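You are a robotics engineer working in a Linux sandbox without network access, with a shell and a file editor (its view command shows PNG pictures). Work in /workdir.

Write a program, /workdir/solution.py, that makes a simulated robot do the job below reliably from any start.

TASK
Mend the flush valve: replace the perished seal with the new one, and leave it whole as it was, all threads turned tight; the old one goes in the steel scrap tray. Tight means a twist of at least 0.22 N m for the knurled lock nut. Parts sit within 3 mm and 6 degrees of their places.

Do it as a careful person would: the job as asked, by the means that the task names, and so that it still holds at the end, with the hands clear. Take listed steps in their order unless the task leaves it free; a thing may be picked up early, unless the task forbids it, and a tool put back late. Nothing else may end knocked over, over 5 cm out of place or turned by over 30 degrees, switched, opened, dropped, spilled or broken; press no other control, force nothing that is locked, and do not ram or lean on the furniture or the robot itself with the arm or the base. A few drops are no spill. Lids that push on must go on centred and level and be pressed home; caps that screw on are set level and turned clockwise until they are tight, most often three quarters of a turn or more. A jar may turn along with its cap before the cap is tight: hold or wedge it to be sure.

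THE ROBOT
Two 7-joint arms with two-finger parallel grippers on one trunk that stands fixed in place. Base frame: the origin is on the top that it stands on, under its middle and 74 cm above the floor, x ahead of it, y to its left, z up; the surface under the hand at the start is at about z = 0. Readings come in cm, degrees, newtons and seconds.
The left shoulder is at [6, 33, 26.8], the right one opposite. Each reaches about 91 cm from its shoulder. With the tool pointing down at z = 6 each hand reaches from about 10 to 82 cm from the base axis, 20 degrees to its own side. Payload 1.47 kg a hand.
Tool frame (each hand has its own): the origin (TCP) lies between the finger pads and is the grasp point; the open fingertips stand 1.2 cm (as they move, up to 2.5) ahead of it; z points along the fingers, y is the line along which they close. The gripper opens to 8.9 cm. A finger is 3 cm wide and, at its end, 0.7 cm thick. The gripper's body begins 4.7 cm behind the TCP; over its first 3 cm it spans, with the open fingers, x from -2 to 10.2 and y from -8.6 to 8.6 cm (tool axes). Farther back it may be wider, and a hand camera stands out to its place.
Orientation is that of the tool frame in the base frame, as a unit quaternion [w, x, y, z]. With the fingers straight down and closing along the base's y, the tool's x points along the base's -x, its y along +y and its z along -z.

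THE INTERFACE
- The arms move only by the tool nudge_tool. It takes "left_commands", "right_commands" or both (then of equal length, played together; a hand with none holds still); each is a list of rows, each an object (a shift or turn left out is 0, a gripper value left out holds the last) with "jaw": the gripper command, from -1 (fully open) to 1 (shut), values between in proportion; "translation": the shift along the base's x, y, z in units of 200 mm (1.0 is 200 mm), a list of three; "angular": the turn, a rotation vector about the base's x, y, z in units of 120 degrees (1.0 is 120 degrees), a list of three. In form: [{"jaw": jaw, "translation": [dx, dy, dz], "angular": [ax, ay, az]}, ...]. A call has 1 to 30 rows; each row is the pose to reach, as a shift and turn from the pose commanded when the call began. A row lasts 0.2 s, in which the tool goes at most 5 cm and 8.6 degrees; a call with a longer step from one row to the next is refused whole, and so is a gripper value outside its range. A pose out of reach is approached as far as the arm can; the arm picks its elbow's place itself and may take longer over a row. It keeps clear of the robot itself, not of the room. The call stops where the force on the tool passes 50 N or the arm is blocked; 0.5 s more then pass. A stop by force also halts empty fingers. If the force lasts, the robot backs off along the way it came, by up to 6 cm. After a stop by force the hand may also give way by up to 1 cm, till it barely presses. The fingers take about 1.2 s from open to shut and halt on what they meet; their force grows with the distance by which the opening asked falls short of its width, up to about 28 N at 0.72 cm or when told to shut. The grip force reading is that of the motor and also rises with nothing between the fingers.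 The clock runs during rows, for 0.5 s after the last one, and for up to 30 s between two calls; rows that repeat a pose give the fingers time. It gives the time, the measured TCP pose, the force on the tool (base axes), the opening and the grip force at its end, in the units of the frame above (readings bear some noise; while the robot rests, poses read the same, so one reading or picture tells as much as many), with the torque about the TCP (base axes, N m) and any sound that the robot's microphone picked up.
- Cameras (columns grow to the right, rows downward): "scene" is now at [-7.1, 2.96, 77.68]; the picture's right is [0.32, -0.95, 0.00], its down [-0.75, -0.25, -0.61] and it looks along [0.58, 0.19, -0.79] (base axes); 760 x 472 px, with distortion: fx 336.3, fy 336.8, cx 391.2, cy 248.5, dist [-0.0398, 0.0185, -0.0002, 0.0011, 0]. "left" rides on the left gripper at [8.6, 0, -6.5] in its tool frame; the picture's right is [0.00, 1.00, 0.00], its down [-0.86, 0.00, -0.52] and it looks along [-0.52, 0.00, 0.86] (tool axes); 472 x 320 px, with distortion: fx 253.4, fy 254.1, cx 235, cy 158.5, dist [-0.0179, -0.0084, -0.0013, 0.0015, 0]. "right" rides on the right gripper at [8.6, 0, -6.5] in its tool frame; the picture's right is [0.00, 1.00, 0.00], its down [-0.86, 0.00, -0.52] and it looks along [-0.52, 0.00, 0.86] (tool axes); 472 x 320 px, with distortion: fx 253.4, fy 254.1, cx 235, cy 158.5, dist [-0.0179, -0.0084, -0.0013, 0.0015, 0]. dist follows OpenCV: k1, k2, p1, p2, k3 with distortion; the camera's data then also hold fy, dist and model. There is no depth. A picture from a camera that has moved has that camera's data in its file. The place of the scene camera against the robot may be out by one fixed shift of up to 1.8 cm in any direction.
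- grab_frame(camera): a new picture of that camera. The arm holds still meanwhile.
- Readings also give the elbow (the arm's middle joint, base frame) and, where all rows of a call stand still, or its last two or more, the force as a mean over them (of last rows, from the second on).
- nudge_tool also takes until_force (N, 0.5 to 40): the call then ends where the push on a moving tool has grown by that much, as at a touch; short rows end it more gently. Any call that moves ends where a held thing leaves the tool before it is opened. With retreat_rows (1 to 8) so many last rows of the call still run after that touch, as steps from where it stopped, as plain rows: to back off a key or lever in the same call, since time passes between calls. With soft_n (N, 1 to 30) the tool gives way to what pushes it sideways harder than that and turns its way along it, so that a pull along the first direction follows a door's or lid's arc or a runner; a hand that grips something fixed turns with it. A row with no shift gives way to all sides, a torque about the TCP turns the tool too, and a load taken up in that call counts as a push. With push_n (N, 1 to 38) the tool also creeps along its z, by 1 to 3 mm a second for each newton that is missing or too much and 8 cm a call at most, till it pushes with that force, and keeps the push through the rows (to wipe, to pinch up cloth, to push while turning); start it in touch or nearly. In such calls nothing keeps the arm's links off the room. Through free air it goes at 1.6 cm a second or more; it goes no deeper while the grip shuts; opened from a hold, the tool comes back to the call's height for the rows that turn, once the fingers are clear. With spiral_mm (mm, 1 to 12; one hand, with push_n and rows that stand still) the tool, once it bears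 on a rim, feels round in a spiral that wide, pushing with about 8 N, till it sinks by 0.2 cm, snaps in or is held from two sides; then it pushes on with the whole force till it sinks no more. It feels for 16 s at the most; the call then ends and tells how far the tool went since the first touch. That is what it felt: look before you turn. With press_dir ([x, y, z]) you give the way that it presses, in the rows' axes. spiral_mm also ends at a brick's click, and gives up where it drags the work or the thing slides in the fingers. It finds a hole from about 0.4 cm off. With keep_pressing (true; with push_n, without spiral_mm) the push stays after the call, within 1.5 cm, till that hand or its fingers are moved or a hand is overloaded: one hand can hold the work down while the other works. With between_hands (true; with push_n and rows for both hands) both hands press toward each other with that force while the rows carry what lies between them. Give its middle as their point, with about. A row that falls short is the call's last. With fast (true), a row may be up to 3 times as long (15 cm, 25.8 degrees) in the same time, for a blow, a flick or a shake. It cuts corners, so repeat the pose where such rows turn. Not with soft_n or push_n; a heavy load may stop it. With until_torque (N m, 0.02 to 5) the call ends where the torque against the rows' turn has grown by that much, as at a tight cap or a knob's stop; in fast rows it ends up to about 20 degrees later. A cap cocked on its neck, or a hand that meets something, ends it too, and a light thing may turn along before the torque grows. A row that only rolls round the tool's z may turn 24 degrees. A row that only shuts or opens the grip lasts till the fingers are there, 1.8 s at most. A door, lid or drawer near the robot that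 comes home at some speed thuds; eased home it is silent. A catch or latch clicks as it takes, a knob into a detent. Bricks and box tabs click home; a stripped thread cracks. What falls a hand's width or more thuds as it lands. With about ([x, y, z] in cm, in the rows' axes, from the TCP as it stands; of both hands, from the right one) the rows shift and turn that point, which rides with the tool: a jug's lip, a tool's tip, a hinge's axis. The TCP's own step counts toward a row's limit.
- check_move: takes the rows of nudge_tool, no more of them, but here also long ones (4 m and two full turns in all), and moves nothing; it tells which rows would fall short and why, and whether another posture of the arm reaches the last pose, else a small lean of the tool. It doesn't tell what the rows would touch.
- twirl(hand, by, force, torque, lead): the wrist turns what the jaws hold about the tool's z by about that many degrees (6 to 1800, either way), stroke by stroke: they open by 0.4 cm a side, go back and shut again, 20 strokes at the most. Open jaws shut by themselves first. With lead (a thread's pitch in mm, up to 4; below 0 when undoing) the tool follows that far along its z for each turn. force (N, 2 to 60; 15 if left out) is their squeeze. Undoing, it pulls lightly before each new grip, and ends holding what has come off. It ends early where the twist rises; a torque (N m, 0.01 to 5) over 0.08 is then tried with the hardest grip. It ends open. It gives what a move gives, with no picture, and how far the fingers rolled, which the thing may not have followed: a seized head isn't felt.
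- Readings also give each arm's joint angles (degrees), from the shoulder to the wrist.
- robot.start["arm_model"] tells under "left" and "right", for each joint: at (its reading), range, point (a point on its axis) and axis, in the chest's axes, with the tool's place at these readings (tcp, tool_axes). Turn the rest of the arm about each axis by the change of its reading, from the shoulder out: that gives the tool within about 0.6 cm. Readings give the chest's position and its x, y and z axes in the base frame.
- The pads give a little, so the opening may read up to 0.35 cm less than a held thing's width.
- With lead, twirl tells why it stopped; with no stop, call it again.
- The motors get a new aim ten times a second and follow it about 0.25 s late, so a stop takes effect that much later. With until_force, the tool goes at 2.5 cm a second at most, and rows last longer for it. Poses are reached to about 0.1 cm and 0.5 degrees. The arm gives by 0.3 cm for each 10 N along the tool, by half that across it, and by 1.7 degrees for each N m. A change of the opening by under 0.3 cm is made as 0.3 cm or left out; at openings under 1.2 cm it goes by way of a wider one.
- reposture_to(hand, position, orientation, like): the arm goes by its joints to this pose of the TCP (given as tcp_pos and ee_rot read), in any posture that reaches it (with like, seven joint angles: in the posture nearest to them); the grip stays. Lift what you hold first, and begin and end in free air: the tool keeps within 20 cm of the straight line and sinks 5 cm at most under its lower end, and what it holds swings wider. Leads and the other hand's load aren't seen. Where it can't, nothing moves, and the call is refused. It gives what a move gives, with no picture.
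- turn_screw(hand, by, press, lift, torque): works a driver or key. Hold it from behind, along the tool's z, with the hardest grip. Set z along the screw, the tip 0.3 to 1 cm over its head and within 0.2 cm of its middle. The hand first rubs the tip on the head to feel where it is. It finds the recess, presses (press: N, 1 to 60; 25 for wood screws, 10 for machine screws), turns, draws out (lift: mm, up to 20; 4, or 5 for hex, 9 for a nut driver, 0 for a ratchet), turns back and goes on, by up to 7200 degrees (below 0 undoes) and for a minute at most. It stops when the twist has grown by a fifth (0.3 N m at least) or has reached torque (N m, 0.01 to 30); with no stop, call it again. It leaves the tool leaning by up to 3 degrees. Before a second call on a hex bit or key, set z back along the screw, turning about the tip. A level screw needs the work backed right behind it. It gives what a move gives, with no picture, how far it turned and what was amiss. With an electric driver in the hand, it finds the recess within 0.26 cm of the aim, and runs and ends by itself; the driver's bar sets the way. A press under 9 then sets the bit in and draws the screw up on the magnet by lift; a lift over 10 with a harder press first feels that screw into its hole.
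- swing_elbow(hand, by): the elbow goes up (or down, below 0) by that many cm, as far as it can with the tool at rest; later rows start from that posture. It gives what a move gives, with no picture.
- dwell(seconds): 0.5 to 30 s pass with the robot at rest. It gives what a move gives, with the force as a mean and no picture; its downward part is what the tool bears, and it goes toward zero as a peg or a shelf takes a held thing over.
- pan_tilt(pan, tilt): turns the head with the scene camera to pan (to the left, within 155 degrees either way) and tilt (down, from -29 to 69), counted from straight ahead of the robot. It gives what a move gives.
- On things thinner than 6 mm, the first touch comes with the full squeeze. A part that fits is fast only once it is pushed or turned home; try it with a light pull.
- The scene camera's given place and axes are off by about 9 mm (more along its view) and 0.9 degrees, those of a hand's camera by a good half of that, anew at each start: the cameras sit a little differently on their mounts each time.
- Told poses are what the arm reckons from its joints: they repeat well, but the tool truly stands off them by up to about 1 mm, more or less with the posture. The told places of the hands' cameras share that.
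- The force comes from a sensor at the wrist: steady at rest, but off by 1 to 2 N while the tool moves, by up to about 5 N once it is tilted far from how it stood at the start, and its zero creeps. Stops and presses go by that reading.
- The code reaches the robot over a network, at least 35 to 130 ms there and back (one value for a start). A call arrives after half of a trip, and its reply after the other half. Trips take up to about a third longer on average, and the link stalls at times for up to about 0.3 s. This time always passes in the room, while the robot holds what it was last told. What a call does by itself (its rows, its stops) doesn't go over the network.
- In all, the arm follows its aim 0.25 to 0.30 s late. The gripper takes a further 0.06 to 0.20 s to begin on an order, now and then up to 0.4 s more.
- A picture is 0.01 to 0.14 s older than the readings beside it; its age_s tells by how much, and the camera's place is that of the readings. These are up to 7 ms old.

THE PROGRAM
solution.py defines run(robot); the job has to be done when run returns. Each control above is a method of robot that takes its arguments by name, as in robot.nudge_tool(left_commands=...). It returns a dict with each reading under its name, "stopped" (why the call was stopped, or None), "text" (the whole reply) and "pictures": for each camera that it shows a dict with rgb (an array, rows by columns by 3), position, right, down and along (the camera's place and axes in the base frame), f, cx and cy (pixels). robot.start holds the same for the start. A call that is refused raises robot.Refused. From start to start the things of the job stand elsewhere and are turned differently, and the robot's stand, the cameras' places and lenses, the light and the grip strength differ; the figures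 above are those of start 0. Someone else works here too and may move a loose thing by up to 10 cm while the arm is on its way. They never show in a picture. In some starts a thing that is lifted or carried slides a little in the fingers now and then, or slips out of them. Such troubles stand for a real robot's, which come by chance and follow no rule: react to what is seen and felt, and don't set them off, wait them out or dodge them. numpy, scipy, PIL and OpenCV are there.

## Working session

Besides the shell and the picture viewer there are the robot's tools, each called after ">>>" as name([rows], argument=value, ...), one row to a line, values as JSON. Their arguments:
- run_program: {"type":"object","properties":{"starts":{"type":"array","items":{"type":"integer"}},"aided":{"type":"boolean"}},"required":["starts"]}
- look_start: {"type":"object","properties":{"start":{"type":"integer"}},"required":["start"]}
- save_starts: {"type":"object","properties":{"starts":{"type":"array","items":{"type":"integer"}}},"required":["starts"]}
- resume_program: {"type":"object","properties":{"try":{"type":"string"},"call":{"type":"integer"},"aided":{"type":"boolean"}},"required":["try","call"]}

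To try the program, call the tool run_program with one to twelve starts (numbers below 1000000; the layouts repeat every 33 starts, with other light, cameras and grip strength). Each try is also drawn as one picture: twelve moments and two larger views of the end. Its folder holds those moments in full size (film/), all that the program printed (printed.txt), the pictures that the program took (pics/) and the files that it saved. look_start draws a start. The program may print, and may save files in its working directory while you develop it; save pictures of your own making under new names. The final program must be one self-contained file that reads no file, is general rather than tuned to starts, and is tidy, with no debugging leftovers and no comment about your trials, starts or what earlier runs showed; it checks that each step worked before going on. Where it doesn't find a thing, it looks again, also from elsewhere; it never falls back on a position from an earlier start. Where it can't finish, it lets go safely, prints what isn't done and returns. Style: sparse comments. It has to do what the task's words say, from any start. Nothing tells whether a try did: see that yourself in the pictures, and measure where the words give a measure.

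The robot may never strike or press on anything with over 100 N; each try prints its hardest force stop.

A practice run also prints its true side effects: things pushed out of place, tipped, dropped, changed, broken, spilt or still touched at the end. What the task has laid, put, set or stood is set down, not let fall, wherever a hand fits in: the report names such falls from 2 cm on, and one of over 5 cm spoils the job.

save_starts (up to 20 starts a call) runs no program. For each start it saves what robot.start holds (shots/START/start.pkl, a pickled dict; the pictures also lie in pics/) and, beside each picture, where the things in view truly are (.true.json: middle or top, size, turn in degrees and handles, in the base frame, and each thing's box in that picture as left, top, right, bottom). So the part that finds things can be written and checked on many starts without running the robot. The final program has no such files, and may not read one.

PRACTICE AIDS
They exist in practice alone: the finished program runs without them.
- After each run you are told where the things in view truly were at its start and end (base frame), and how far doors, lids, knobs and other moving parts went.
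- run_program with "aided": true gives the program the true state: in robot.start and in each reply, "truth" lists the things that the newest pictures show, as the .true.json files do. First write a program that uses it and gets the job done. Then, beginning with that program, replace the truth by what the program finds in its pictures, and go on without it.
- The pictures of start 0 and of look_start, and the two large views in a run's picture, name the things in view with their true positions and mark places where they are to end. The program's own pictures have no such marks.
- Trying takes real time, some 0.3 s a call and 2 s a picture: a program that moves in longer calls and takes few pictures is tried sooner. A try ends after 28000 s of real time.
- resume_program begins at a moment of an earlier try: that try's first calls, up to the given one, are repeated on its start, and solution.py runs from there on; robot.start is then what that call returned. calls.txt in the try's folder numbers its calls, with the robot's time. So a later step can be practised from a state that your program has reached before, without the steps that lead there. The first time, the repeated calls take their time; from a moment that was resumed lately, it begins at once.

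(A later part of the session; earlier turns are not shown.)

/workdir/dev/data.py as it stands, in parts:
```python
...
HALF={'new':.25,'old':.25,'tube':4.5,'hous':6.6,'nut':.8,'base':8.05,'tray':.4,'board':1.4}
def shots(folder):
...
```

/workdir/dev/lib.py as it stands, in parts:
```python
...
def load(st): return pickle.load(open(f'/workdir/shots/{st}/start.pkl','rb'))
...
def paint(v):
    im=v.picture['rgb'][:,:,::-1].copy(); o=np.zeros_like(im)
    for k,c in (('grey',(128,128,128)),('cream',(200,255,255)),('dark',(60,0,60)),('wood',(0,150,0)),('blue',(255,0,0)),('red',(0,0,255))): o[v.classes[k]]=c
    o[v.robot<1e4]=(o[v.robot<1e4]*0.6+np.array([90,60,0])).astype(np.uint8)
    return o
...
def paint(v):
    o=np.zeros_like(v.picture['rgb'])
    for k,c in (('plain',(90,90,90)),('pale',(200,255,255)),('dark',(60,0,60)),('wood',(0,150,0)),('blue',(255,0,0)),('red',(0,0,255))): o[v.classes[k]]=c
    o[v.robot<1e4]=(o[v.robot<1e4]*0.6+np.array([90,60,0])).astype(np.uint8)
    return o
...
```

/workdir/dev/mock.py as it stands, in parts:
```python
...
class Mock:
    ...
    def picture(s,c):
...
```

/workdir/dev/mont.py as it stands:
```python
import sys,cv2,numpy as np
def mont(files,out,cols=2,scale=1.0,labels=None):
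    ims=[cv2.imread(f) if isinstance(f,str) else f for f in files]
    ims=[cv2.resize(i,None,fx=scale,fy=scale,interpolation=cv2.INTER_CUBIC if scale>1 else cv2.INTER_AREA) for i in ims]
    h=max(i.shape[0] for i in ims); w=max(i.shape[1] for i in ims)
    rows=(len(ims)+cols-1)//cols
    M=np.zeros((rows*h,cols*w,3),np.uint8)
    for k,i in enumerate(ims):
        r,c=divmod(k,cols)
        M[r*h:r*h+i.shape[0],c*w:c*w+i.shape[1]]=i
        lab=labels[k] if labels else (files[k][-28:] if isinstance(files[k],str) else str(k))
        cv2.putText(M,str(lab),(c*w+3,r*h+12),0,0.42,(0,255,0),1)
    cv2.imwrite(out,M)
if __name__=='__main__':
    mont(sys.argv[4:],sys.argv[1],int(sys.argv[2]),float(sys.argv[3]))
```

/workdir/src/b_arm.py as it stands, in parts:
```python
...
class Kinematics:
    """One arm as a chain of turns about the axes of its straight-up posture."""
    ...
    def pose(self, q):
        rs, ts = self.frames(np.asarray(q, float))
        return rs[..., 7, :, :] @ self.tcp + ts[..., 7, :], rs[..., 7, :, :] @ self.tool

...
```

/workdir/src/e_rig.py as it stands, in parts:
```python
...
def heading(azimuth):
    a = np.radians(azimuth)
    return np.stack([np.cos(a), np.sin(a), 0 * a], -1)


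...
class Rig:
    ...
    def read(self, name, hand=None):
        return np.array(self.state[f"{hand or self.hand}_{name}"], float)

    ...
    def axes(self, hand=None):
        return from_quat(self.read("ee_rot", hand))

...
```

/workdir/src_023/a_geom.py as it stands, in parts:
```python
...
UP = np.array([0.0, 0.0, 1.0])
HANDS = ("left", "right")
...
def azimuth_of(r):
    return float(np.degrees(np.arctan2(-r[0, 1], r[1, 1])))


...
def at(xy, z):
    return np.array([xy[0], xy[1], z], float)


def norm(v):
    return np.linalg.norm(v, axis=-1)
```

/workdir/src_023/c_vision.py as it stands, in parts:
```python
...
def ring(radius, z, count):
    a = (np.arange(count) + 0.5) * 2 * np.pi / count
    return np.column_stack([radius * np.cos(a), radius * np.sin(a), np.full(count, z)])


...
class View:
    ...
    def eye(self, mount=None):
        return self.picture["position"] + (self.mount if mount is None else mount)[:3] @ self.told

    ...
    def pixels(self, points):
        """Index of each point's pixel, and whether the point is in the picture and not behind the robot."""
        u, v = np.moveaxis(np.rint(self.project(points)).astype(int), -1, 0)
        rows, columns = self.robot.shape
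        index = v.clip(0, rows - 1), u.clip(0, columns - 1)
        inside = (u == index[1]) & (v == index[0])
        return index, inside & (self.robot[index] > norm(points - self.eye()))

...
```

```bash
cd /workdir; ls; ls dev; ls runs | tail -40 | tr '\n' ' '; cat dev/log.py dev/show.sh dev/events.py dev/data.py dev/lib.py
```

```text
__pycache__
dev
pics
runs
shots
solution.py
src
src_023
start0
build.sh
cam.py
cmd.py
data.py
e1.py
e10.py
e11.py
e2.py
e3.py
e4.py
e5.py
e6.py
e7.py
e8.py
e9.py
events.py
fitk.py
head.py
k0.py
k1.py
k2.py
k3.py
layouts.pkl
layouts.py
lib.py
list.py
log.py
m1.py
m2.py
mock.py
mock0.py
mont.py
show.sh
strokes.py
v0.py
v1.py
v2.py
v3.py
v4.py
v5.py
x1.py
018_start29 019_start17 020_start17 021_start0 021_start1 021_start17 021_start27 022_start10 022_start11 022_start12 022_start13 022_start2 022_start3 022_start4 022_start5 022_start6 022_start7 022_start8 022_start9 023_start0 023_start15 023_start17 024_start0 024_start13 024_start15 024_start2 024_start5 024_start7 025_start1 025_start10 025_start11 025_start12 025_start15 025_start16 025_start3 025_start4 025_start5 025_start6 025_start8 025_start9 

import pickle, sys, time, traceback, os
REPLAY = None
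UPTO = None


class Logger:
    SHORT = {'flush valve base': 'base', 'new seal': 'new', 'overflow tube': 'tube', 'valve housing': 'hous',
             'knurled lock nut': 'nut', 'perished seal': 'old', 'scrap': 'tray', 'seal board': 'board'}

    def __init__(s, robot):
        s.r, s.Refused, s.start = robot, robot.Refused, robot.start
        s.record, s.old, s.truth, s.job = [], [], {}, None
        s.file = open('log.txt', 'w')
        if REPLAY:
            s.start, old = pickle.load(open(REPLAY[0], 'rb'))
            s.old = old[:REPLAY[1]]
        s.state = dict(s.start)
        s.cpu = time.process_time()
        s.note(s.start)

    def say(s, *a):
        print(*a, file=s.file, flush=True)

    def note(s, rep):
        t = rep.get('truth') or []
        if isinstance(t, dict): t = t.get('things', [])
        out = []
        for x in t:
            n = s.SHORT.get(x['name'])
            if n:
                v = (x.get('centre') or x.get('top'), x.get('yaw'), x.get('tilt'))
                if s.truth.get(n) != v: out.append(f'{n}{v[0]}/{v[1]}' + (f'/tilt{v[2]}' if v[2] else ''))
                s.truth[n] = v
        if out: s.say('      TRUE', *out)

    def __getattr__(s, name):
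        def call(**kw):
            cpu = time.process_time() - s.cpu
            names = [f.name for f in traceback.extract_stack()[:-1]]
            names = [n for n in names[names.index('mend') + 1 if 'mend' in names else 0:] if n not in ('call', 'rows', 'shift')]
            n = len(s.record)
            try:
                if n < len(s.old):
                    assert s.old[n][0] == name, (n, name, s.old[n][0])
                    rep = s.old[n][2]
                    if isinstance(rep, str): raise s.Refused(rep)
                else:
                    rep = getattr(s.r, name)(**kw)
            except s.Refused as e:
                s.record.append((name, kw, str(e)))
                s.say(n + 1, '.'.join(names), 'REFUSED', str(e)[:300])
                s.cpu = time.process_time()
                raise
            s.record.append((name, kw, rep))
            s.state.update(rep)
            h = kw.get('hand') or ('left' if 'left_commands' in kw else 'right' if 'right_commands' in kw else kw.get('camera'))
            line = f"{n + 1} t={s.state['time']:.1f}" + (f' cpu={cpu:.1f}' if cpu > 0.3 else '') + ' ' + '.'.join(names)
            if name in ('nudge_tool', 'reposture_to'):
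                g = lambda k, f: '[' + ' '.join(f % v for v in s.state[h + '_' + k]) + ']'
                line += f" {h[0].upper()} p{g('tcp_pos', '%.2f')} az{azimuth_of(from_quat(s.state[h + '_ee_rot'])):.0f} F{g('force', '%.1f')} Mz{s.state[h + '_moment'][2]:.3f} w{s.state[h + '_opening']:.2f}"
                if name == 'reposture_to': line += f" q{g('joint angles', '%.0f')}"
            elif h: line += ' ' + h
            extra = [l for l in rep['text'].split('\n') if l.strip() and not l.startswith(('left', 'right', 'chest', 'head', 'time', 'hardest', 'stops so'))]
            if name != 'grab_frame' and extra: line += ' >> ' + ' | '.join(extra)[:200]
            s.say(line)
            s.note(rep)
            s.cpu = time.process_time()
            return rep
        return call


def traced(name, show):
    inner = getattr(Job, name)

    def outer(self, *a, **k):
        r = inner(self, *a, **k)
        self.robot.say('    *', name, show(self, r, *a))
        return r
    outer.__code__ = outer.__code__.replace(co_name='call')
    setattr(Job, name, outer)


R2 = lambda v: None if v is None else np.round(v, 2).tolist()
traced('locate', lambda j, r, t, *a: (t.name, r, R2(t.place)))
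traced('spot', lambda j, r, *a: [(t.name[:5], round(float(b), 2), R2(t.place)) for t, b in j.score.items()])
traced('measure_valve', lambda j, r, *a: (R2(j.valve.place), R2(j.mounts[j.hand])))
traced('choose_arm', lambda j, r, *a: j.hand)
real_run, real_calibrate = run, calibrate


def run(robot):
    log = Logger(robot)

    def calibrate(views, shape, place):
        r = real_calibrate(views, shape, place)
        log.say('    * calibrate', R2(place), '->', R2(r[0]), round(r[1], 3), R2(views[0].mount))
        return r
    globals()['calibrate'] = calibrate
    if UPTO:
        inner = getattr(Job, UPTO)

        def stop(self, *a):
            inner(self, *a)
            raise SystemExit
        setattr(Job, UPTO, stop)
    t0 = time.time()
    try:
        real_run(log)
    except SystemExit:
        print('stopped after', UPTO)
    except Exception:
        print(traceback.format_exc()[-1500:])
        log.say(traceback.format_exc())
    finally:
        print('calls', len(log.record), 'sim', log.state['time'], 'real', round(time.time() - t0))
        pickle.dump((log.start, log.record), open('replay.pkl', 'wb'))
#!/bin/bash
# compact view of a log
grep -v '\* spot' $1/log.txt | grep -v '\.look ' | sed -e 's/stand_over_part.stand_over.enter.//; s/stand_over.enter.//; s/\* locate/loc/; s/      TRUE/  T/; s/ q\[.*\]//; s/>> stopped: //' | cut -c1-${W:-150} | sed -n "${2:-1},${3:-9999}p"
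"""in-hand slides of held parts and moves of things that nobody held"""
import pickle,sys,re,numpy as np
from scipy.spatial.transform import Rotation as R
N={'new seal':'new','overflow tube':'tube','valve housing':'hous','knurled lock nut':'nut','perished seal':'old','scrap':'tray','seal board':'board','flush valve base':'base'}
W={'new':4.6,'old':4.6,'tube':2.39,'hous':5.77,'nut':3.3}
for folder in sys.argv[1:]:
    st,rec=pickle.load(open(folder+'/replay.pkl','rb'))
    names={int(l.split()[0]):[w for w in l.split()[1:4] if not w.startswith(('t=','cpu='))][0] for l in open(folder+'/log.txt') if re.match(r'\d+ ',l)}
    print('==',folder); state=dict(st); held=None; last={}; h='left'
    for n,(name,kw,rep) in enumerate(rec,1):
        if isinstance(rep,str): continue
        state.update(rep)
        if name in('nudge_tool','reposture_to'): h=kw.get('hand') or ('left' if 'left_commands' in kw else 'right')
        p=np.array(state[h+'_tcp_pos']); v=state[h+'_ee_rot']; r=R.from_quat([v[1],v[2],v[3],v[0]]).as_matrix(); w=state[h+'_opening']
        T={N[t['name']]:(np.array(t.get('centre') or t.get('top')),t.get('yaw'),t.get('tilt') or 0) for t in rep.get('truth') or [] if t['name'] in N}
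        if held and (state[h+'_grip_force']<8 or abs(w-W[held[0]])>0.5):
            if 'let_go' not in names[n] and 'regrip' not in names[n] and 'screw_on' not in names[n]: print(f"  {n} t={state['time']} {names[n][:40]} LOST {held[0]} held {state['time']-held[2]:.1f}s w={w} p={p} now {T.get(held[0])}")
            held=None
        if held and held[0] in T and 'stroke' not in names[n] and 'tighten' not in names[n] and 'on_thread' not in names[n]:
            o=r.T@(T[held[0]][0]-p)
            if np.linalg.norm(o-held[1])>0.25: print(f"  {n} t={state['time']} {names[n][:40]} SLID {held[0]} held {state['time']-held[2]:.1f}s by {(o-held[1]).round(2)} tilt {T[held[0]][2]} w={w}"); held[1]=o
        if not held and state[h+'_grip_force']>15:
            for k in W:
                if k in T and abs(w-W[k])<0.3 and np.linalg.norm(T[k][0][:2]-p[:2])<1.5 and abs(T[k][0][2]-p[2])<7: held=[k,r.T@(T[k][0]-p),state['time']]
        for k,(c,y,t) in T.items():
            if k in last and not(held and held[0]==k) and np.linalg.norm(c-last[k][0])>1.0: print(f"  {n} t={state['time']} {names[n][:50]} MOVED {k} {last[k][0]} -> {c} tilt {t} (last seen {last[k][1]}) hand {p}")
            last[k]=(c,n)
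"""every hand picture of logged runs with its caller, truth, and the job state"""
exec(open('/workdir/dev/lib.py').read())
import re
SH={'new seal':'new','overflow tube':'tube','valve housing':'hous','knurled lock nut':'nut','perished seal':'old','scrap':'tray','seal board':'board','flush valve base':'base'}
HALF={'new':.25,'old':.25,'tube':4.5,'hous':6.6,'nut':.8,'base':8.05,'tray':.4,'board':1.4}
def shots(folder):
    log=open(folder+'/log.txt').read()
    names={int(l.split()[0]):[w for w in l.split()[1:4] if not w.startswith(('t=','cpu='))][0] for l in log.split('\n') if re.match(r'\d+ ',l)}
    locs={}; last=0
    for l in log.split('\n'):
        if re.match(r'\d+ ',l): last=int(l.split()[0])
        if '* locate' in l: locs[last]=eval(l.split('* locate')[1])
    m=re.search(r'\* measure_valve (.*)',log); mount=np.array(eval(m.group(1))[1]) if m else np.zeros(6)
    s,rec=pickle.load(open(folder+'/replay.pkl','rb'))
    class R: start=s
    j=Job(R); T={}; j.hand=re.search(r'\* choose_arm (\w+)',log).group(1); j.mounts[j.hand][:]=mount; views=[]
    for n,r in enumerate([s]+[r[2] for r in rec]):
        if not isinstance(r,dict): continue
        j.state.update(r)
        for t in r.get('truth') or []:
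            if t['name'] in SH: T[SH[t['name']]]=t
        w=j.opening(); j.load=None
        if j.state[j.hand+'_grip_force']>15:
            for p in (j.nut,j.housing,j.tube,j.old):
                if abs(w-p.width)<.3: j.load=p
        for c,p in (r.get('pictures') or {}).items():
            v=j.view(c,p)
            if c=='scene' and n<8:
                views.append(v)
                if len(views)==4: j.room.outline(views)
            yield dict(n=n,cam=c,view=v,T={k:(np.array(t.get('centre') or t.get('top')),t.get('yaw'),t.get('tilt') or 0) for k,t in T.items()},name=names.get(n,''),loc=locs.get(n),job=j,run=folder.split('/')[-1])
import pickle,json,sys,glob,os,time
sys.path.insert(0,'/workdir/dev')
from mont import mont
exec(''.join(open(f).read() for f in sorted(glob.glob('/workdir/src/[a-z]_*.py'))))
np.set_printoptions(precision=2,suppress=True,linewidth=200)
STARTS=[s for s in range(33) if s!=26]
def load(st): return pickle.load(open(f'/workdir/shots/{st}/start.pkl','rb'))
def truth(st):
    T={}
    for c in ('scene','left','right'):
        for t in json.load(open(f'/workdir/shots/{st}/pics/000_{c}.true.json'))['things']: T.setdefault(t['name'],t)
    return T
def paint(v):
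    im=v.picture['rgb'][:,:,::-1].copy(); o=np.zeros_like(im)
    for k,c in (('grey',(128,128,128)),('cream',(200,255,255)),('dark',(60,0,60)),('wood',(0,150,0)),('blue',(255,0,0)),('red',(0,0,255))): o[v.classes[k]]=c
    o[v.robot<1e4]=(o[v.robot<1e4]*0.6+np.array([90,60,0])).astype(np.uint8)
    return o
def start_view(s,c):
    K={h:Kinematics(s,h) for h in HANDS}
    sp=[MAST]+[K[h].spheres(s[h+'_joint angles'],s[h+'_opening'])[:(len(LINKS) if h==c else None)] for h in HANDS]
    hulls=[s[c+'_tcp_pos']+f@from_quat(s[c+'_ee_rot']).T for f in finger_hulls(s[c+'_opening'])] if c!='scene' else []
    return View(s['pictures'][c],Palette(),np.zeros(6),np.vstack(sp),hulls)
def room_img(j,name=None,k=4):
    r=j.room; im=np.zeros(r.wood.shape+(3,),np.uint8); inside=r.beyond(r.cells)<0
    im[inside]=(70,70,70); im[r.empty[...,0]]=(0,140,0); im[r.known&~r.empty[...,0]]=(140,140,0)
    h=r.height>0; im[h]=np.stack([0*r.height,r.looked*120,100+8*r.height],-1)[h]
    im=cv2.resize(im,None,fx=k,fy=k,interpolation=cv2.INTER_NEAREST)
    px=lambda p:(int((p[1]-r.cells[0,0,1])/r.CELL*k+k/2),int((p[0]-r.cells[0,0,0])/r.CELL*k+k/2))
    for t in set(j.things)|set(j.score):
        if t.place is not None: cv2.circle(im,px(t.place),int(t.radius/r.CELL*k),(255,255,255),1)
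    for h in HANDS:
        for s in j.body(h): cv2.circle(im,px(s),int(s[3]/r.CELL*k),(255,120,120),1)
    im=im[::-1,::-1].copy()
    if name: cv2.imwrite(name,im)
    return im
def why(self,keys,azimuths,opening,skip=(),alone=False):
    arm, azimuths = self.arms[self.hand], np.asarray(azimuths, float)
    keys = np.array([[*point, behind, pitch] for point, behind, _, pitch in keys]); steps = [keys[0]]
    for a, b in zip(keys, keys[1:]):
        count = int(np.ceil(max(norm(b[:4] - a[:4]) / 4.5, abs(b[4] - a[4]) / 12, 1))); steps += list(np.linspace(a, b, count + 1)[1:])
    index, q = self.reach(steps[0][:3] - steps[0][3] * heading(azimuths), hand_axes(azimuths, steps[0][4]))
    azimuths, postures, good = azimuths[index], [q], np.ones(len(q), bool)
    for step in steps[1:]:
        q, reached = arm.solve(q, step[:3] - step[3] * heading(azimuths), hand_axes(azimuths, step[4]), 6)
        good &= reached & (np.abs(q - postures[-1]).max(1) < 35) & (q[:, 3] > 25); postures.append(q)
    q=np.stack(postures,1); sp=arm.spheres(q,opening); mv=sp[...,5:,:]
    G={'low':8*(mv[...,:-4,2]-mv[...,:-4,3]).min(-1),'over':28-(self.room.beyond(mv)+mv[...,3]).max(-1),'room':self.room.gap(mv[...,3:,:]).min(-1)-1,
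       'lim':np.minimum(q-arm.low,arm.high-q).min(-1)-4,'mast':sphere_gap(mv,MAST)-1.2,'self':sphere_gap(sp[...,17:,:],sp[...,:9,:])-.8,'other':sphere_gap(mv,self.body(self.other())[:5 if alone else None])-3}
    for t in self.things:
        if t not in skip: G[t.name]=t.gap(mv).min(-1)-.8
    for i in np.argsort(azimuths,kind='stable'):
        print(azimuths[i],good[i],q[i,0].round(),q[i,q.shape[1]*2//3].round(),{k:round(float(v[i].min()),1) for k,v in G.items() if v[i].min()<2})
def replay_views(folder,upto=999):
    "yields (call number, camera, View, truth dict) for a logged run"
    s,rec=pickle.load(open(folder+'/replay.pkl','rb'))
    class R: start=s
    j=Job(R); T={}
    for n,r in enumerate([s]+[r[2] for r in rec[:upto]]):
        if not isinstance(r,dict): continue
        j.state.update(r)
        for t in r.get('truth') or []: T[t['name']]=t
        for c,p in (r.get('pictures') or {}).items(): yield n,c,j.view(c,p),dict(T),j
def paint(v):
    o=np.zeros_like(v.picture['rgb'])
    for k,c in (('plain',(90,90,90)),('pale',(200,255,255)),('dark',(60,0,60)),('wood',(0,150,0)),('blue',(255,0,0)),('red',(0,0,255))): o[v.classes[k]]=c
    o[v.robot<1e4]=(o[v.robot<1e4]*0.6+np.array([90,60,0])).astype(np.uint8)
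    return o
def crop(v,point,half=30,k=4,both=True):
    u=v.project(np.array(point,float)); f=lambda im:cv2.resize(cv2.getRectSubPix(np.ascontiguousarray(im),(2*half,2*half),(float(round(u[0])),float(round(u[1])))),None,fx=k,fy=k,interpolation=cv2.INTER_NEAREST)
    return np.vstack([f(v.picture['rgb'][:,:,::-1]),f(paint(v))]) if both else f(v.picture['rgb'][:,:,::-1])
def real_job(folder,upto=19):
    V=list(replay_views(folder,upto)); j=V[0][4]; j.room.outline([v[2] for v in V if v[1]=='scene'])
    for n,c,v,T,_ in V: j.spot(v,c!='scene')
    for n,c,v,T,_ in V:
        if c!='scene': j.room.carve(v,j.valve)
    j.chart(); j.board.place=j.spare.place; j.things=[j.valve,j.spare,j.board,j.tray]
    return j
```

```bash
cd /workdir; ls runs/025_start16 | head -20; cat runs/025_start16/printed.txt; python3 dev/events.py runs/02[1-5]_* 2>&1 | grep -v '^==' -B1 | cut -c1-220 | head -50
```

```text
calls.txt
film
film.png
log.txt
pics
printed.txt
replay.pkl
solution.py
Not finished: the lock nut slipped out of the fingers
calls 188 sim 310.2 real 649
== runs/023_start0
  28 t=41.9 unscrew.wind_back.roll LOST nut held 10.1s w=4.32 p=[48.32 24.73 17.2 ] now (array([48.4, 24.8, 15.3]), 125.0, 0)
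  31 t=51.3 unscrew.wind_back.roll LOST nut held 8.0s w=4.45 p=[48.34 24.74 17.37] now (array([48.3, 24.7, 15.5]), 105.0, 0)
  34 t=60.6 unscrew.wind_back.roll LOST nut held 8.0s w=4.37 p=[48.37 24.72 17.55] now (array([48.3, 24.8, 15.6]), 85.0, 0)
  37 t=70.0 unscrew.wind_back.roll LOST nut held 8.0s w=4.45 p=[48.32 24.73 17.62] now (array([48.6, 24.7, 15.7]), 65.0, 0)
  42 t=81.1 unscrew.wind_back.roll LOST nut held 9.8s w=4.45 p=[48.32 24.68 17.76] now (array([48.5, 24.7, 15.9]), 45.0, 0)
  47 t=92.2 unscrew.wind_back.roll LOST nut held 9.7s w=4.37 p=[48.35 24.73 17.96] now (array([48.5, 24.7, 16. ]), 25.0, 0)
  109 t=186.7 discard.let_go MOVED old [79.1 28.2  1.8] -> [79.1 28.2  0.7] tilt 0 (last seen 108) hand [78.6  27.51  3.07]
== runs/023_start15
  34 t=50.9 unscrew.roll SLID nut held 6.8s by [ 0.11 -0.03 -0.24] tilt 0 w=3.24
  35 t=54.1 unscrew.wind_back.roll LOST nut held 10.0s w=4.36 p=[ 21.09 -23.48  17.29] now (array([ 21. , -23.5,  15.3]), 95.0, 0)
  38 t=64.0 unscrew.wind_back.roll LOST nut held 7.7s w=4.36 p=[ 20.98 -23.53  16.64] now (array([ 21.2, -23.5,  15.4]), -17.0, 0)
== runs/023_start17
  38 t=61.8 unscrew.wind_back.roll LOST nut held 7.9s w=4.35 p=[  3.72 -10.95  17.17] now (array([  3.6, -10.9,  15.2]), -74.0, 0)
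  41 t=69.0 unscrew.wind_back.roll LOST nut held 6.0s w=4.44 p=[  3.65 -11.04  17.07] now (array([  3.6, -10.8,  15.3]), 146.0, 0)
  44 t=76.3 unscrew.wind_back.roll LOST nut held 6.1s w=4.35 p=[  3.61 -11.03  17.18] now (array([  3.5, -10.8,  15.4]), -14.0, 0)
  47 t=84.2 unscrew.wind_back.roll LOST nut held 5.9s w=4.35 p=[  3.61 -11.13  17.3 ] now (array([  3.5, -10.9,  15.5]), -174.0, 0)
  50 t=91.4 unscrew.wind_back.roll LOST nut held 5.8s w=4.44 p=[  3.62 -11.09  17.24] now (array([  3.4, -10.8,  15.6]), 27.0, 0)
  53 t=98.3 unscrew.wind_back.roll LOST nut held 5.5s w=4.35 p=[  3.65 -11.11  17.43] now (array([  3.7, -10.9,  15.7]), -144.0, 0)
  56 t=105.0 unscrew.wind_back.roll LOST nut held 5.3s w=4.35 p=[  3.61 -11.1   17.5 ] now (array([  3.4, -10.8,  15.7]), 47.0, 0)
  63 t=115.0 unscrew.wind_back.roll LOST nut held 8.7s w=4.44 p=[  3.63 -11.02  17.45] now (array([  3.4, -10.9,  15.8]), -123.0, 0)
  68 t=123.5 unscrew.wind_back.roll LOST nut held 7.1s w=4.35 p=[  3.63 -10.99  17.81] now (array([  3.8, -11.2,  15.9]), 67.0, 0)
  74 t=132.4 unscrew.wind_back.roll LOST nut held 7.7s w=4.35 p=[  3.61 -10.97  17.79] now (array([  3.9, -11.1,  16. ]), -103.0, 0)
  79 t=140.8 unscrew.wind_back.roll LOST nut held 6.9s w=4.44 p=[  3.6  -11.    17.94] now (array([  3.8, -11.1,  16. ]), 87.0, 0)
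  84 t=149.5 unscrew.wind_back.roll LOST nut held 7.3s w=4.35 p=[  3.61 -10.99  17.93] now (array([  3.7, -10.9,  16.1]), -82.0, 0)
  143 t=242.9 discard.let_go MOVED old [ 1.4 14.8  1.8] -> [ 1.3 14.7  0.7] tilt 0 (last seen 142) hand [ 2.02 14.39  3.35]
  246 t=417.1 screw_on.roll SLID nut held 2.9s by [ 0.2   0.12 -0.1 ] tilt 1 w=3.36
  249 t=424.6 screw_on.roll SLID nut held 3.0s by [ 0.21  0.02 -0.14] tilt 0 w=3.36
== runs/024_start0
  114 t=188.2 discard.let_go MOVED old [79.1 28.4  1.8] -> [79.1 28.4  0.7] tilt 0 (last seen 113) hand [78.68 27.57  3.19]
== runs/024_start13
  173 t=261.4 discard.let_go MOVED old [13.5  9.2  1.8] -> [13.5  9.1  0.7] tilt 0 (last seen 172) hand [13.97  8.69  3.16]
== runs/024_start15
  128 t=182.6 take.lift.go_to_height.move LOST hous held 1.9s w=2.28 p=[ 21.42 -23.28  30.17] now (array([ 21.1, -23.5,  10.9]), -125.0, 6)
  128 t=182.6 take.lift.go_to_height.move MOVED hous [ 21.2 -23.6   7.8] -> [ 21.1 -23.5  10.9] tilt 6 (last seen 127) hand [ 21.42 -23.28  30.17]
== runs/024_start2
  117 t=199.0 discard.let_go MOVED old [77.6 11.4  1.8] -> [77.6 11.5  0.7] tilt 0 (last seen 116) hand [77.45 12.3   3.19]
== runs/024_start5
  90 t=148.3 set_aside.lower.go_to_height.move LOST hous held 8.1s w=4.37 p=[57.08  7.42 14.59] now (array([56.9,  7.8,  7. ]), 99.0, 11)
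  90 t=148.3 set_aside.lower.go_to_height.move MOVED hous [57.   7.5  9.1] -> [56.9  7.8  7. ] tilt 11 (last seen 89) hand [57.08  7.42 14.59]
== runs/024_start7
  173 t=255.8 discard.let_go MOVED old [17.9  6.2  1.8] -> [17.9  6.2  0.7] tilt 0 (last seen 172) hand [18.13  5.45  3.2 ]
--
== runs/025_start10
  118 t=190.8 discard.let_go MOVED old [78.4 31.8  1.8] -> [78.3 31.8  0.7] tilt 0 (last seen 117) hand [77.67 32.45  3.19]
--
== runs/025_start12
  126 t=212.4 discard.let_go MOVED old [84.5 10.4  1.7] -> [84.3 10.4  0.7] tilt 0 (last seen 125) hand [83.82 10.97  3.28]
== runs/025_start15
  158 t=235.7 discard.let_go MOVED old [13.3 10.6  1.8] -> [13.4 10.6  0.7] tilt 0 (last seen 157) hand [13.91 10.07  3.23]
```

```bash
cd /workdir; grep REFUSED -B3 runs/025_start11/log.txt | cut -c1-260 | head -20; grep -h REFUSED runs/02*/log.txt | wc -l; grep -l REFUSED runs/02*/log.txt
```

```text
      TRUE base[42.6, 11.9, 8.1]/128.0 old[42.6, 12.0, 18.2]/129.0
114 t=199.0 discard.enter.travel L p[63.48 2.30 24.37] az162 F[0.0 -0.2 -0.2] Mz0.020 w4.53 q[18 31 2 77 28 69 -7]
      TRUE old[63.8, 1.6, 23.0]/84.0/tilt51
115 discard.enter.travel REFUSED it found no way there; nothing moved
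116 discard.enter.travel REFUSED it found no way there; nothing moved
117 discard.enter.travel REFUSED it found no way there; nothing moved
118 discard.enter.travel REFUSED it found no way there; nothing moved
119 discard.enter.travel REFUSED it found no way there; nothing moved
120 discard.enter.travel REFUSED it found no way there; nothing moved
11
runs/023_start0/log.txt
runs/023_start15/log.txt
runs/024_start13/log.txt
runs/025_start10/log.txt
runs/025_start11/log.txt
runs/025_start16/log.txt
```

```bash
cd /workdir; python3 dev/events.py runs/02[45]_* 2>&1 | grep -v 'MOVED old' | grep -v '^==' -B1 | cut -c1-220 | tail -22; cat > /tmp/r.py <<'E'
exec(open('/workdir/dev/lib.py').read())
rows=[]
for folder in sorted(glob.glob('runs/02[3-5]_*')):
    st,rec=pickle.load(open(folder+'/replay.pkl','rb')); state=dict(st); K={h:Kinematics(st,h) for h in HANDS}
    for n,(name,kw,rep) in enumerate(rec,1):
        if name=='reposture_to':
            h=kw['hand']; q0=np.array(state[h+'_joint angles']); q1=np.array(kw['like']); line=np.linspace(q0,q1,30); p,r=K[h].pose(line)
            up=r[0].T@UP; tilt=np.degrees(np.arccos(np.clip((r@up)[:,2],-1,1)))
            dev=norm(p-np.linspace(p[0],p[-1],30)).max(); sink=min(p[0,2],p[-1,2])-p[:,2].min()
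            held=state[h+'_grip_force']>15
            rows.append((isinstance(rep,str),held,folder[5:],n,round(state[h+'_opening'],1),tilt[-1].round(),tilt.max().round(),dev.round(1),sink.round(1),np.abs(q1-q0).max().round(),p[0,2].round(),p[-1,2].round(),q0.round().tolist(),q1.round().tolist()))
        if isinstance(rep,dict): state.update(rep)
for r in rows:
    if r[0] or (r[1] and r[6]>38): print(*r)
E
python3 /tmp/r.py
```

```text
== runs/024_start15
  128 t=182.6 take.lift.go_to_height.move LOST hous held 1.9s w=2.28 p=[ 21.42 -23.28  30.17] now (array([ 21.1, -23.5,  10.9]), -125.0, 6)
  128 t=182.6 take.lift.go_to_height.move MOVED hous [ 21.2 -23.6   7.8] -> [ 21.1 -23.5  10.9] tilt 6 (last seen 127) hand [ 21.42 -23.28  30.17]
--
== runs/024_start5
  90 t=148.3 set_aside.lower.go_to_height.move LOST hous held 8.1s w=4.37 p=[57.08  7.42 14.59] now (array([56.9,  7.8,  7. ]), 99.0, 11)
  90 t=148.3 set_aside.lower.go_to_height.move MOVED hous [57.   7.5  9.1] -> [56.9  7.8  7. ] tilt 11 (last seen 89) hand [57.08  7.42 14.59]
--
== runs/025_start16
  151 t=252.6 refit.thread_on.move SLID tube held 5.0s by [0.01 0.09 0.59] tilt 0 w=2.32
  167 t=278.8 take.lift.go_to_height.move SLID hous held 2.4s by [ 0.13 -0.02  0.84] tilt 1 w=5.72
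  188 t=310.2 screw_on.stand_over.enter.travel MOVED nut [34.6  8.8 18.7] -> [43.7 10.9  0.8] tilt 180 (last seen 187) hand [45.6  17.9  21.51]
False True 023_start0 100 4.7 51.0 51.0 1.2 0.0 63.0 20.0 33.0 [2.0, 19.0, -6.0, 101.0, 26.0, 93.0, 33.0] [3.0, 22.0, -6.0, 73.0, 21.0, 85.0, -30.0]
True True 023_start0 101 4.7 41.0 41.0 2.7 0.0 59.0 33.0 17.0 [3.0, 22.0, -7.0, 73.0, 21.0, 85.0, -30.0] [18.0, 45.0, -0.0, 67.0, -33.0, 65.0, -89.0]
False True 023_start0 102 4.7 41.0 41.0 3.5 0.0 72.0 33.0 17.0 [3.0, 22.0, -7.0, 73.0, 21.0, 85.0, -30.0] [3.0, 47.0, 25.0, 66.0, -51.0, 73.0, -82.0]
False True 023_start0 119 4.5 40.0 40.0 2.0 0.0 28.0 20.0 27.0 [5.0, -16.0, -4.0, 141.0, 9.0, 94.0, 13.0] [11.0, -8.0, -0.0, 119.0, -0.0, 69.0, 41.0]
False True 024_start0 124 4.5 40.0 40.0 2.0 0.5 93.0 20.0 22.0 [6.0, -17.0, -5.0, 141.0, 9.0, 94.0, 14.0] [11.0, -7.0, -0.0, 126.0, -0.0, 60.0, -79.0]
True True 024_start13 167 4.7 45.0 45.0 6.9 0.0 34.0 20.0 53.0 [-47.0, -50.0, -19.0, 165.0, 21.0, 83.0, 57.0] [-15.0, -68.0, -4.0, 131.0, 42.0, 91.0, 63.0]
False True 024_start13 186 4.6 40.0 40.0 3.6 0.0 62.0 20.0 22.0 [-105.0, -25.0, -8.0, 148.0, 11.0, 94.0, 20.0] [-43.0, -67.0, 16.0, 163.0, 14.0, 83.0, 81.0]
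False True 024_start2 127 4.7 41.0 41.0 1.9 0.6 46.0 20.0 22.0 [27.0, -0.0, -2.0, 124.0, 6.0, 96.0, 8.0] [9.0, -6.0, -0.0, 125.0, -0.0, 60.0, 54.0]
False True 024_start7 185 4.6 39.0 39.0 3.9 0.0 47.0 20.0 38.0 [-72.0, -15.0, 1.0, 140.0, -7.0, 95.0, -9.0] [-25.0, -47.0, -7.0, 128.0, 4.0, 108.0, -30.0]
True True 025_start10 113 4.7 10.0 52.0 11.5 0.1 178.0 20.0 17.0 [44.0, -12.0, -12.0, 146.0, 61.0, 18.0, 97.0] [16.0, 51.0, -0.0, 55.0, -31.0, 77.0, -81.0]
False True 025_start10 127 4.6 40.0 43.0 5.3 0.4 135.0 20.0 22.0 [-5.0, -17.0, -3.0, 142.0, 13.0, 93.0, 18.0] [34.0, 3.0, -0.0, 116.0, -0.0, 61.0, 154.0]
False True 025_start11 114 4.7 51.0 51.0 1.1 0.0 43.0 20.0 24.0 [20.0, 15.0, -7.0, 106.0, 28.0, 90.0, 35.0] [20.0, 31.0, -0.0, 77.0, 29.0, 69.0, -8.0]
True True 025_start11 115 4.5 43.0 46.0 2.9 0.0 122.0 24.0 17.0 [18.0, 31.0, 2.0, 77.0, 28.0, 69.0, -7.0] [20.0, 43.0, 0.0, 74.0, -26.0, 41.0, -129.0]
True True 025_start11 116 4.5 43.0 45.0 3.4 0.0 113.0 24.0 17.0 [18.0, 31.0, 2.0, 77.0, 28.0, 69.0, -7.0] [6.0, 45.0, 21.0, 72.0, -45.0, 47.0, -120.0]
True True 025_start11 117 4.5 43.0 46.0 3.0 0.1 132.0 24.0 17.0 [18.0, 31.0, 2.0, 77.0, 28.0, 69.0, -7.0] [34.0, 45.0, -20.0, 74.0, -6.0, 38.0, -139.0]
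True True 025_start11 118 4.5 43.0 48.0 2.9 0.0 145.0 24.0 17.0 [18.0, 31.0, 2.0, 77.0, 28.0, 69.0, -7.0] [16.0, 39.0, -0.0, 82.0, -16.0, 31.0, -152.0]
True True 025_start11 119 4.5 43.0 47.0 3.7 0.0 134.0 24.0 17.0 [18.0, 31.0, 2.0, 77.0, 28.0, 69.0, -7.0] [3.0, 41.0, 19.0, 81.0, -35.0, 35.0, -141.0]
True True 025_start11 120 4.5 43.0 49.0 2.5 0.0 156.0 24.0 17.0 [18.0, 31.0, 2.0, 77.0, 28.0, 69.0, -7.0] [30.0, 40.0, -18.0, 83.0, 4.0, 30.0, -163.0]
False True 025_start12 136 4.6 40.0 40.0 2.3 0.0 24.0 20.0 27.0 [-0.0, -22.0, -3.0, 146.0, 7.0, 95.0, 11.0] [17.0, -25.0, -0.0, 134.0, 0.0, 71.0, -13.0]
True True 025_start16 115 4.7 10.0 45.0 2.1 0.0 169.0 20.0 17.0 [18.0, -12.0, -15.0, 143.0, 51.0, 48.0, 73.0] [16.0, 57.0, 0.0, 47.0, -31.0, 71.0, -96.0]
False True 025_start16 130 4.6 40.0 40.0 1.7 0.0 25.0 20.0 27.0 [15.0, -14.0, -3.0, 139.0, 7.0, 94.0, 10.0] [19.0, -8.0, -0.0, 119.0, -0.0, 69.0, 34.0]
False True 025_start3 169 4.6 40.0 40.0 7.5 0.0 103.0 20.0 22.0 [-27.0, -17.0, 1.0, 142.0, -7.0, 95.0, -9.0] [76.0, -66.0, -0.0, 164.0, 0.0, 82.0, 61.0]
False True 025_start4 179 4.5 40.0 40.0 13.4 0.0 140.0 20.0 22.0 [-56.0, -14.0, -2.0, 139.0, -9.0, 94.0, -10.0] [84.0, -72.0, -0.0, 166.0, 0.0, 86.0, 39.0]
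False True 025_start5 127 4.6 40.0 40.0 1.8 0.0 31.0 20.0 32.0 [20.0, -22.0, -3.0, 146.0, 10.0, 94.0, 15.0] [21.0, -11.0, -3.0, 114.0, 4.0, 73.0, 45.0]
False True 025_start6 128 4.5 40.0 40.0 3.4 0.3 40.0 20.0 22.0 [8.0, -24.0, -7.0, 149.0, 26.0, 85.0, 38.0] [28.0, -3.0, 0.0, 122.0, -0.0, 61.0, -2.0]
False True 025_start8 166 4.7 40.0 41.0 4.3 0.6 115.0 20.0 22.0 [4.0, -17.0, -3.0, 142.0, 9.0, 94.0, 14.0] [39.0, -7.0, -0.0, 127.0, 0.0, 60.0, 129.0]
False True 025_start9 123 4.5 56.0 56.0 2.1 0.0 106.0 20.0 20.0 [-8.0, -11.0, 16.0, 136.0, 8.0, 95.0, 5.0] [48.0, -15.0, 4.0, 136.0, 9.0, 85.0, -102.0]
```

```bash
cd /workdir; cat > /tmp/r.py <<'E'
exec(open('/workdir/dev/data.py').read())
ims=[]
for f in ['runs/025_start1','runs/025_start6','runs/025_start9']:
    S=[s for s in shots(f) if 'discard' in s['name']]
    v=S[-1]['view']
    ims.append(np.vstack([v.picture['rgb'][:,:,::-1],paint(v)]))
cv2.imwrite('/tmp/a.png',np.hstack(ims))
E
python3 /tmp/r.py
```

```text
(no output)
```

View /tmp/a.png

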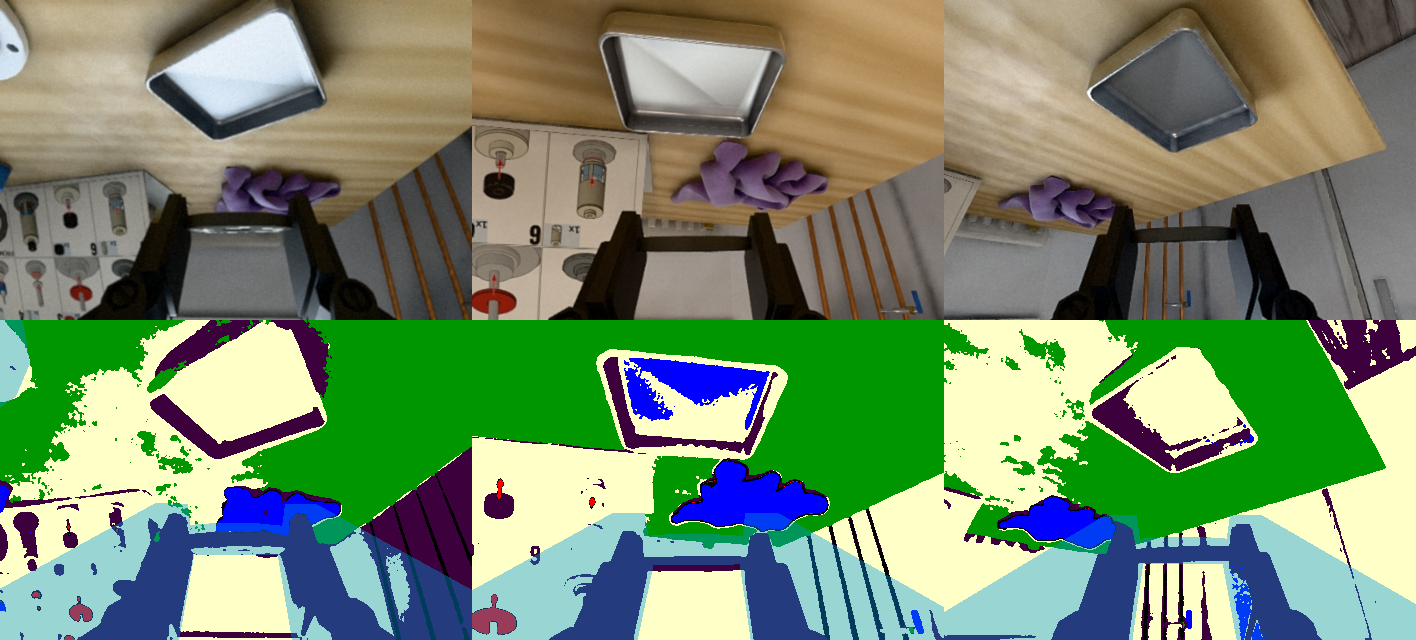

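```bash
cd /workdir; cat > dev/col.py <<'E'
exec(open('/workdir/dev/data.py').read())
def measures(pal,image):
    r,g,b=np.moveaxis(image,-1,0); grey=pal.grey[0]+pal.grey[1]*g
    gap=np.maximum(pal.wood[0]+pal.wood[1]*g-grey,15); y=(g-b-grey)/gap
    red=(r-g-pal.tint[0]-pal.tint[1]*g-pal.tint[2]*(g-b))/gap
    wood=(y>.62)&(red<.25); light=g/(np.median(g[wood]) if wood.mean()>.03 else pal.level)
    return np.stack([y,red,light,r,g,b],-1)
out=[]
for f in sorted(glob.glob('runs/025_*'))+['runs/024_start%d'%k for k in (0,2,7,13)]+['runs/023_start17','runs/021_start27','runs/018_start29']:
    try: S=list(shots(f))
    except Exception as e: print(f,e); continue
    for s in S:
        v,T,j=s['view'],s['T'],s['job']
        if s['cam']=='scene' or s['n']<5 or 'regrip' in s['name']: continue
        M=measures(j.palettes[s['cam']],v.image); d={}
        def samp(k,pts):
            i,seen=v.pixels(pts)
            if seen.sum()>5 and norm(pts[0]-v.eye())<45: d.setdefault(k,[]).append(M[i][seen])
        pos={k:t[0] for k,t in T.items()}
        def alone(k,r=6): return all(norm(pos[k][:2]-p[:2])>r for kk,p in pos.items() if kk!=k and not(k=='new' and kk=='board'))
        if 'tray' in pos:
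            samp('tray',at(pos['tray'],2.8)+np.vstack([ring(r,0,16) for r in (1,2.5,4)]))
        for k in ('nut','hous','tube'):
            if k in pos and alone(k) and pos[k][2]<HALF[k]+.3:
                c=at(pos[k],0)
                if k=='nut': samp('nut',c+np.vstack([ring(r,1.6,16) for r in (.9,1.3)]))
                if k=='hous': samp('hous',c+np.vstack([ring(r,12.15,16) for r in (2,2.5)]))
                e=v.eye()-c; dirn=at(e,0)/norm(e[:2]); pts=c+ring(5,0,24); pts=pts[(pts-c)@dirn>0]
                samp('table',pts)
        if 'base' in pos:
            c=at(pos['base'],0); e=v.eye()-c; dirn=at(e,0)/norm(e[:2]); pts=c+ring(7,0,24); samp('table',pts[(pts-c)@dirn>0])
            pts=c+ring(3.9,1.2,24); samp('foot',pts[(pts-c)@dirn>0.5])
        out.append((s['run'],s['n'],s['name'],{k:np.vstack(x) for k,x in d.items()}))
pickle.dump(out,open('/tmp/col.pkl','wb'))
E
time python3 dev/col.py; cat > /tmp/r.py <<'E'
import pickle,numpy as np
np.set_printoptions(precision=2,suppress=True,linewidth=200)
out=pickle.load(open('/tmp/col.pkl','rb'))
for run in dict.fromkeys(o[0] for o in out):
    line=run[4:].ljust(8)
    for k in ('table','tray','foot','hous','nut'):
        x=[o[3][k] for o in out if o[0]==run and k in o[3]]
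        if not x: line+=f' {k} -'.ljust(24); continue
        x=np.vstack(x); line+=f" {k} "+' '.join('%5.2f'%a for a in np.percentile(x[:,0],[2,50,98]))
    print(line)
E
python3 /tmp/r.py
```

```text
runs/018_start29 [Errno 2] No such file or directory: 'runs/018_start29/log.txt'
start1   table  0.84  1.00  1.17 tray -0.54 -0.43 -0.29 foot -0.50 -0.43 -0.28 hous -                  nut -                  
start10  table  0.72  0.97  1.17 tray -0.56 -0.37  0.09 foot -0.53 -0.47 -0.38 hous -0.08  0.05  0.10 nut -0.40 -0.34 -0.11
start11  table  0.83  0.99  1.19 tray -                  foot -0.39 -0.33 -0.18 hous -                  nut -0.20 -0.16  0.49
start12  table  0.02  0.94  1.16 tray -0.50 -0.23 -0.18 foot -0.46 -0.33 -0.18 hous -0.26 -0.06  0.12 nut -0.41 -0.32 -0.11
start15  table  0.76  0.97  1.14 tray -0.37 -0.19 -0.11 foot -0.43 -0.32 -0.17 hous -0.11  0.08  0.19 nut -0.26 -0.05  0.31
start16  table  0.73  0.98  1.17 tray -0.27 -0.20 -0.12 foot -0.45 -0.39 -0.22 hous -0.13  0.05  0.10 nut -0.29 -0.23 -0.04
start3   table -0.02  0.99  1.14 tray -0.61 -0.21 -0.14 foot -0.42 -0.35 -0.22 hous -0.08  0.05  0.18 nut -0.30 -0.21 -0.08
start4   table  0.81  0.97  1.13 tray -0.36 -0.22 -0.15 foot -0.30 -0.26 -0.20 hous  0.14  0.22  0.33 nut -0.17 -0.14  0.24
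start5   table  0.68  0.94  1.17 tray -0.49 -0.16  0.21 foot -0.46 -0.34 -0.22 hous -0.18  0.01  0.18 nut -0.37 -0.30  0.02
start6   table  0.78  1.01  1.18 tray -0.70 -0.24  0.16 foot -0.45 -0.39 -0.27 hous -0.08  0.05  0.20 nut -0.26 -0.17  0.19
start8   table  0.01  1.01  1.21 tray -0.24 -0.16 -0.11 foot -0.40 -0.31 -0.04 hous -0.10  0.02  0.15 nut -0.14 -0.05  0.13
start9   table -0.16  0.96  1.15 tray -0.57 -0.35 -0.22 foot -0.70 -0.50 -0.27 hous -0.36 -0.12  0.14 nut -0.54 -0.41 -0.09
start0   table  0.75  0.98  1.15 tray -0.51 -0.24  0.09 foot -0.39 -0.34 -0.20 hous  0.01  0.10  0.26 nut -0.27 -0.20 -0.06
start2   table  0.76  1.02  1.24 tray -0.59 -0.28  0.17 foot -0.42 -0.34 -0.22 hous -0.36 -0.11  0.16 nut -0.22 -0.17  0.53
start7   table  0.67  1.00  1.21 tray -0.29 -0.15  0.23 foot -0.28 -0.23 -0.17 hous  0.02  0.21  0.33 nut -0.15 -0.10  0.18
start13  table  0.77  0.98  1.18 tray -0.34 -0.21 -0.15 foot -0.40 -0.31 -0.19 hous -0.02  0.05  0.15 nut -0.14 -0.11  0.09
start17  table  0.29  1.03  1.19 tray -0.31 -0.16  0.32 foot -0.25 -0.17 -0.10 hous  0.19  0.26  0.31 nut -0.21 -0.12 -0.01
start27  table -                 tray -                  foot -                  hous -                  nut -                  
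real	0m16.028s
user	0m15.427s
sys	0m0.787s
```

```bash
cd /workdir; cat > dev/loc.py <<'E'
exec(open('/workdir/dev/data.py').read())
KEY={'valve':'base','lock nut':'nut','housing':'hous','overflow tube':'tube','new seal':'new'}
rows=[]
for f in sorted(glob.glob(sys.argv[1])):
    log=open(f+'/log.txt').read(); line=f[5:].ljust(12); E={}
    for s in shots(f):
        if s['loc'] and s['loc'][1] and 'measure' not in s['name']:
            k=KEY[s['loc'][0]]
            if k not in s['T']: continue
            e=np.array(s['loc'][2])-s['T'][k][0][:2]; a=azimuth_of(s['job'].axes()); loc=np.array([e@heading(a)[:2],e@heading(a+90)[:2]])
            tag=k+('.rg' if 'regrip' in s['name'] else '.fit' if 'refit' in s['name'] else '')
            E.setdefault(tag,[]).append(loc)
    probes=[len(re.findall(r'%s\.thread_on\.move'%w,log)) for w in ('refit','screw_on')]
    print(line,probes,' '.join(f"{k}:{np.mean(v,0).round(2)}"+(f"±{norm(v-np.mean(v,0)).max():.2f}" if len(v)>1 else '') for k,v in sorted(E.items())).replace(' -','-').replace('[ ','['))
E
python3 dev/loc.py 'runs/025*'
```

```text
025_start1   [0, 0] base:[0.05-0.08]±0.05 base.rg:[0.09 0.09]±0.07
025_start10  [6, 2] base:[-0.02-0.04]±0.10 base.fit:[-0.11-0.06]±0.11 base.rg:[-0.02-0.01]±0.14 hous:[-0.11-0.07] new:[0.02-0.06] nut:[0.  -0.07] tube:[-0.01-0.09]
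025_start11  [0, 0] base:[-0.07-0.05]±0.24 base.rg:[-0.06  0.05]±0.09
025_start12  [6, 2] base:[-0.01-0.02]±0.10 base.fit:[-0.02-0.03]±0.09 base.rg:[0.   0.02]±0.13 hous:[-0.05-0.12] new:[-0.06-0.07] nut:[-0.03-0.1 ] tube:[0.04-0.08]
025_start15  [7, 8] base:[-0.  -0.04]±0.06 base.fit:[-0.02-0.03]±0.14 base.rg:[0.07-0.06]±0.14 hous:[-0.1 -0.01] new:[0.03-0.01] nut:[-0.26  0.01] tube:[0.05-0.  ]
025_start16  [6, 0] base:[0.06-0.04]±0.11 base.fit:[0.02-0.08]±0.14 base.rg:[-0.02-0.03]±0.07 hous:[-0.01-0.08] new:[-0.05  0.03] nut:[-0.35-0.05] tube:[0.07-0.06]
025_start3   [6, 2] base:[0.01 0.07]±0.14 base.fit:[0.1  0.08]±0.15 base.rg:[-0.03  0.  ]±0.16 hous:[-0.01  0.11] new:[-0.01  0.07] nut:[0.02 0.05] tube:[0.08 0.01]
025_start4   [6, 2] base:[0.02-0.03]±0.08 base.fit:[0.08-0.03]±0.17 base.rg:[0.06 0.  ]±0.16 hous:[0.05-0.01] new:[-0.07  0.04] nut:[-0.04-0.05] tube:[0.03-0.02]
025_start5   [6, 2] base:[-0.04-0.07]±0.12 base.fit:[0.05-0.1 ]±0.12 base.rg:[-0.06-0.07]±0.10 hous:[0.03-0.07] new:[0.05-0.06] nut:[0.01-0.08] tube:[-0.06-0.05]
025_start6   [16, 7] base:[0.1 -0.05]±0.12 base.fit:[0.07-0.09]±0.28 base.rg:[0.01 0.01]±0.10 hous:[0.31-0.1 ] new:[0.29-0.09] nut:[0.37-0.06] tube:[0.29-0.14]
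025_start8   [6, 2] base:[0.02-0.02]±0.11 base.fit:[0.01-0.02]±0.12 base.rg:[0.05-0.01]±0.14 hous:[0.1 -0.03] new:[-0.12-0.02] nut:[0.04-0.07] tube:[0.03-0.01]
025_start9   [6, 2] base:[-0.02-0.04]±0.08 base.fit:[0.01-0.08]±0.24 base.rg:[0.03-0.05]±0.17 hous:[0.07-0.11] new:[-0.04  0.07] nut:[0.07-0.08] tube:[-0.03-0.07]
```

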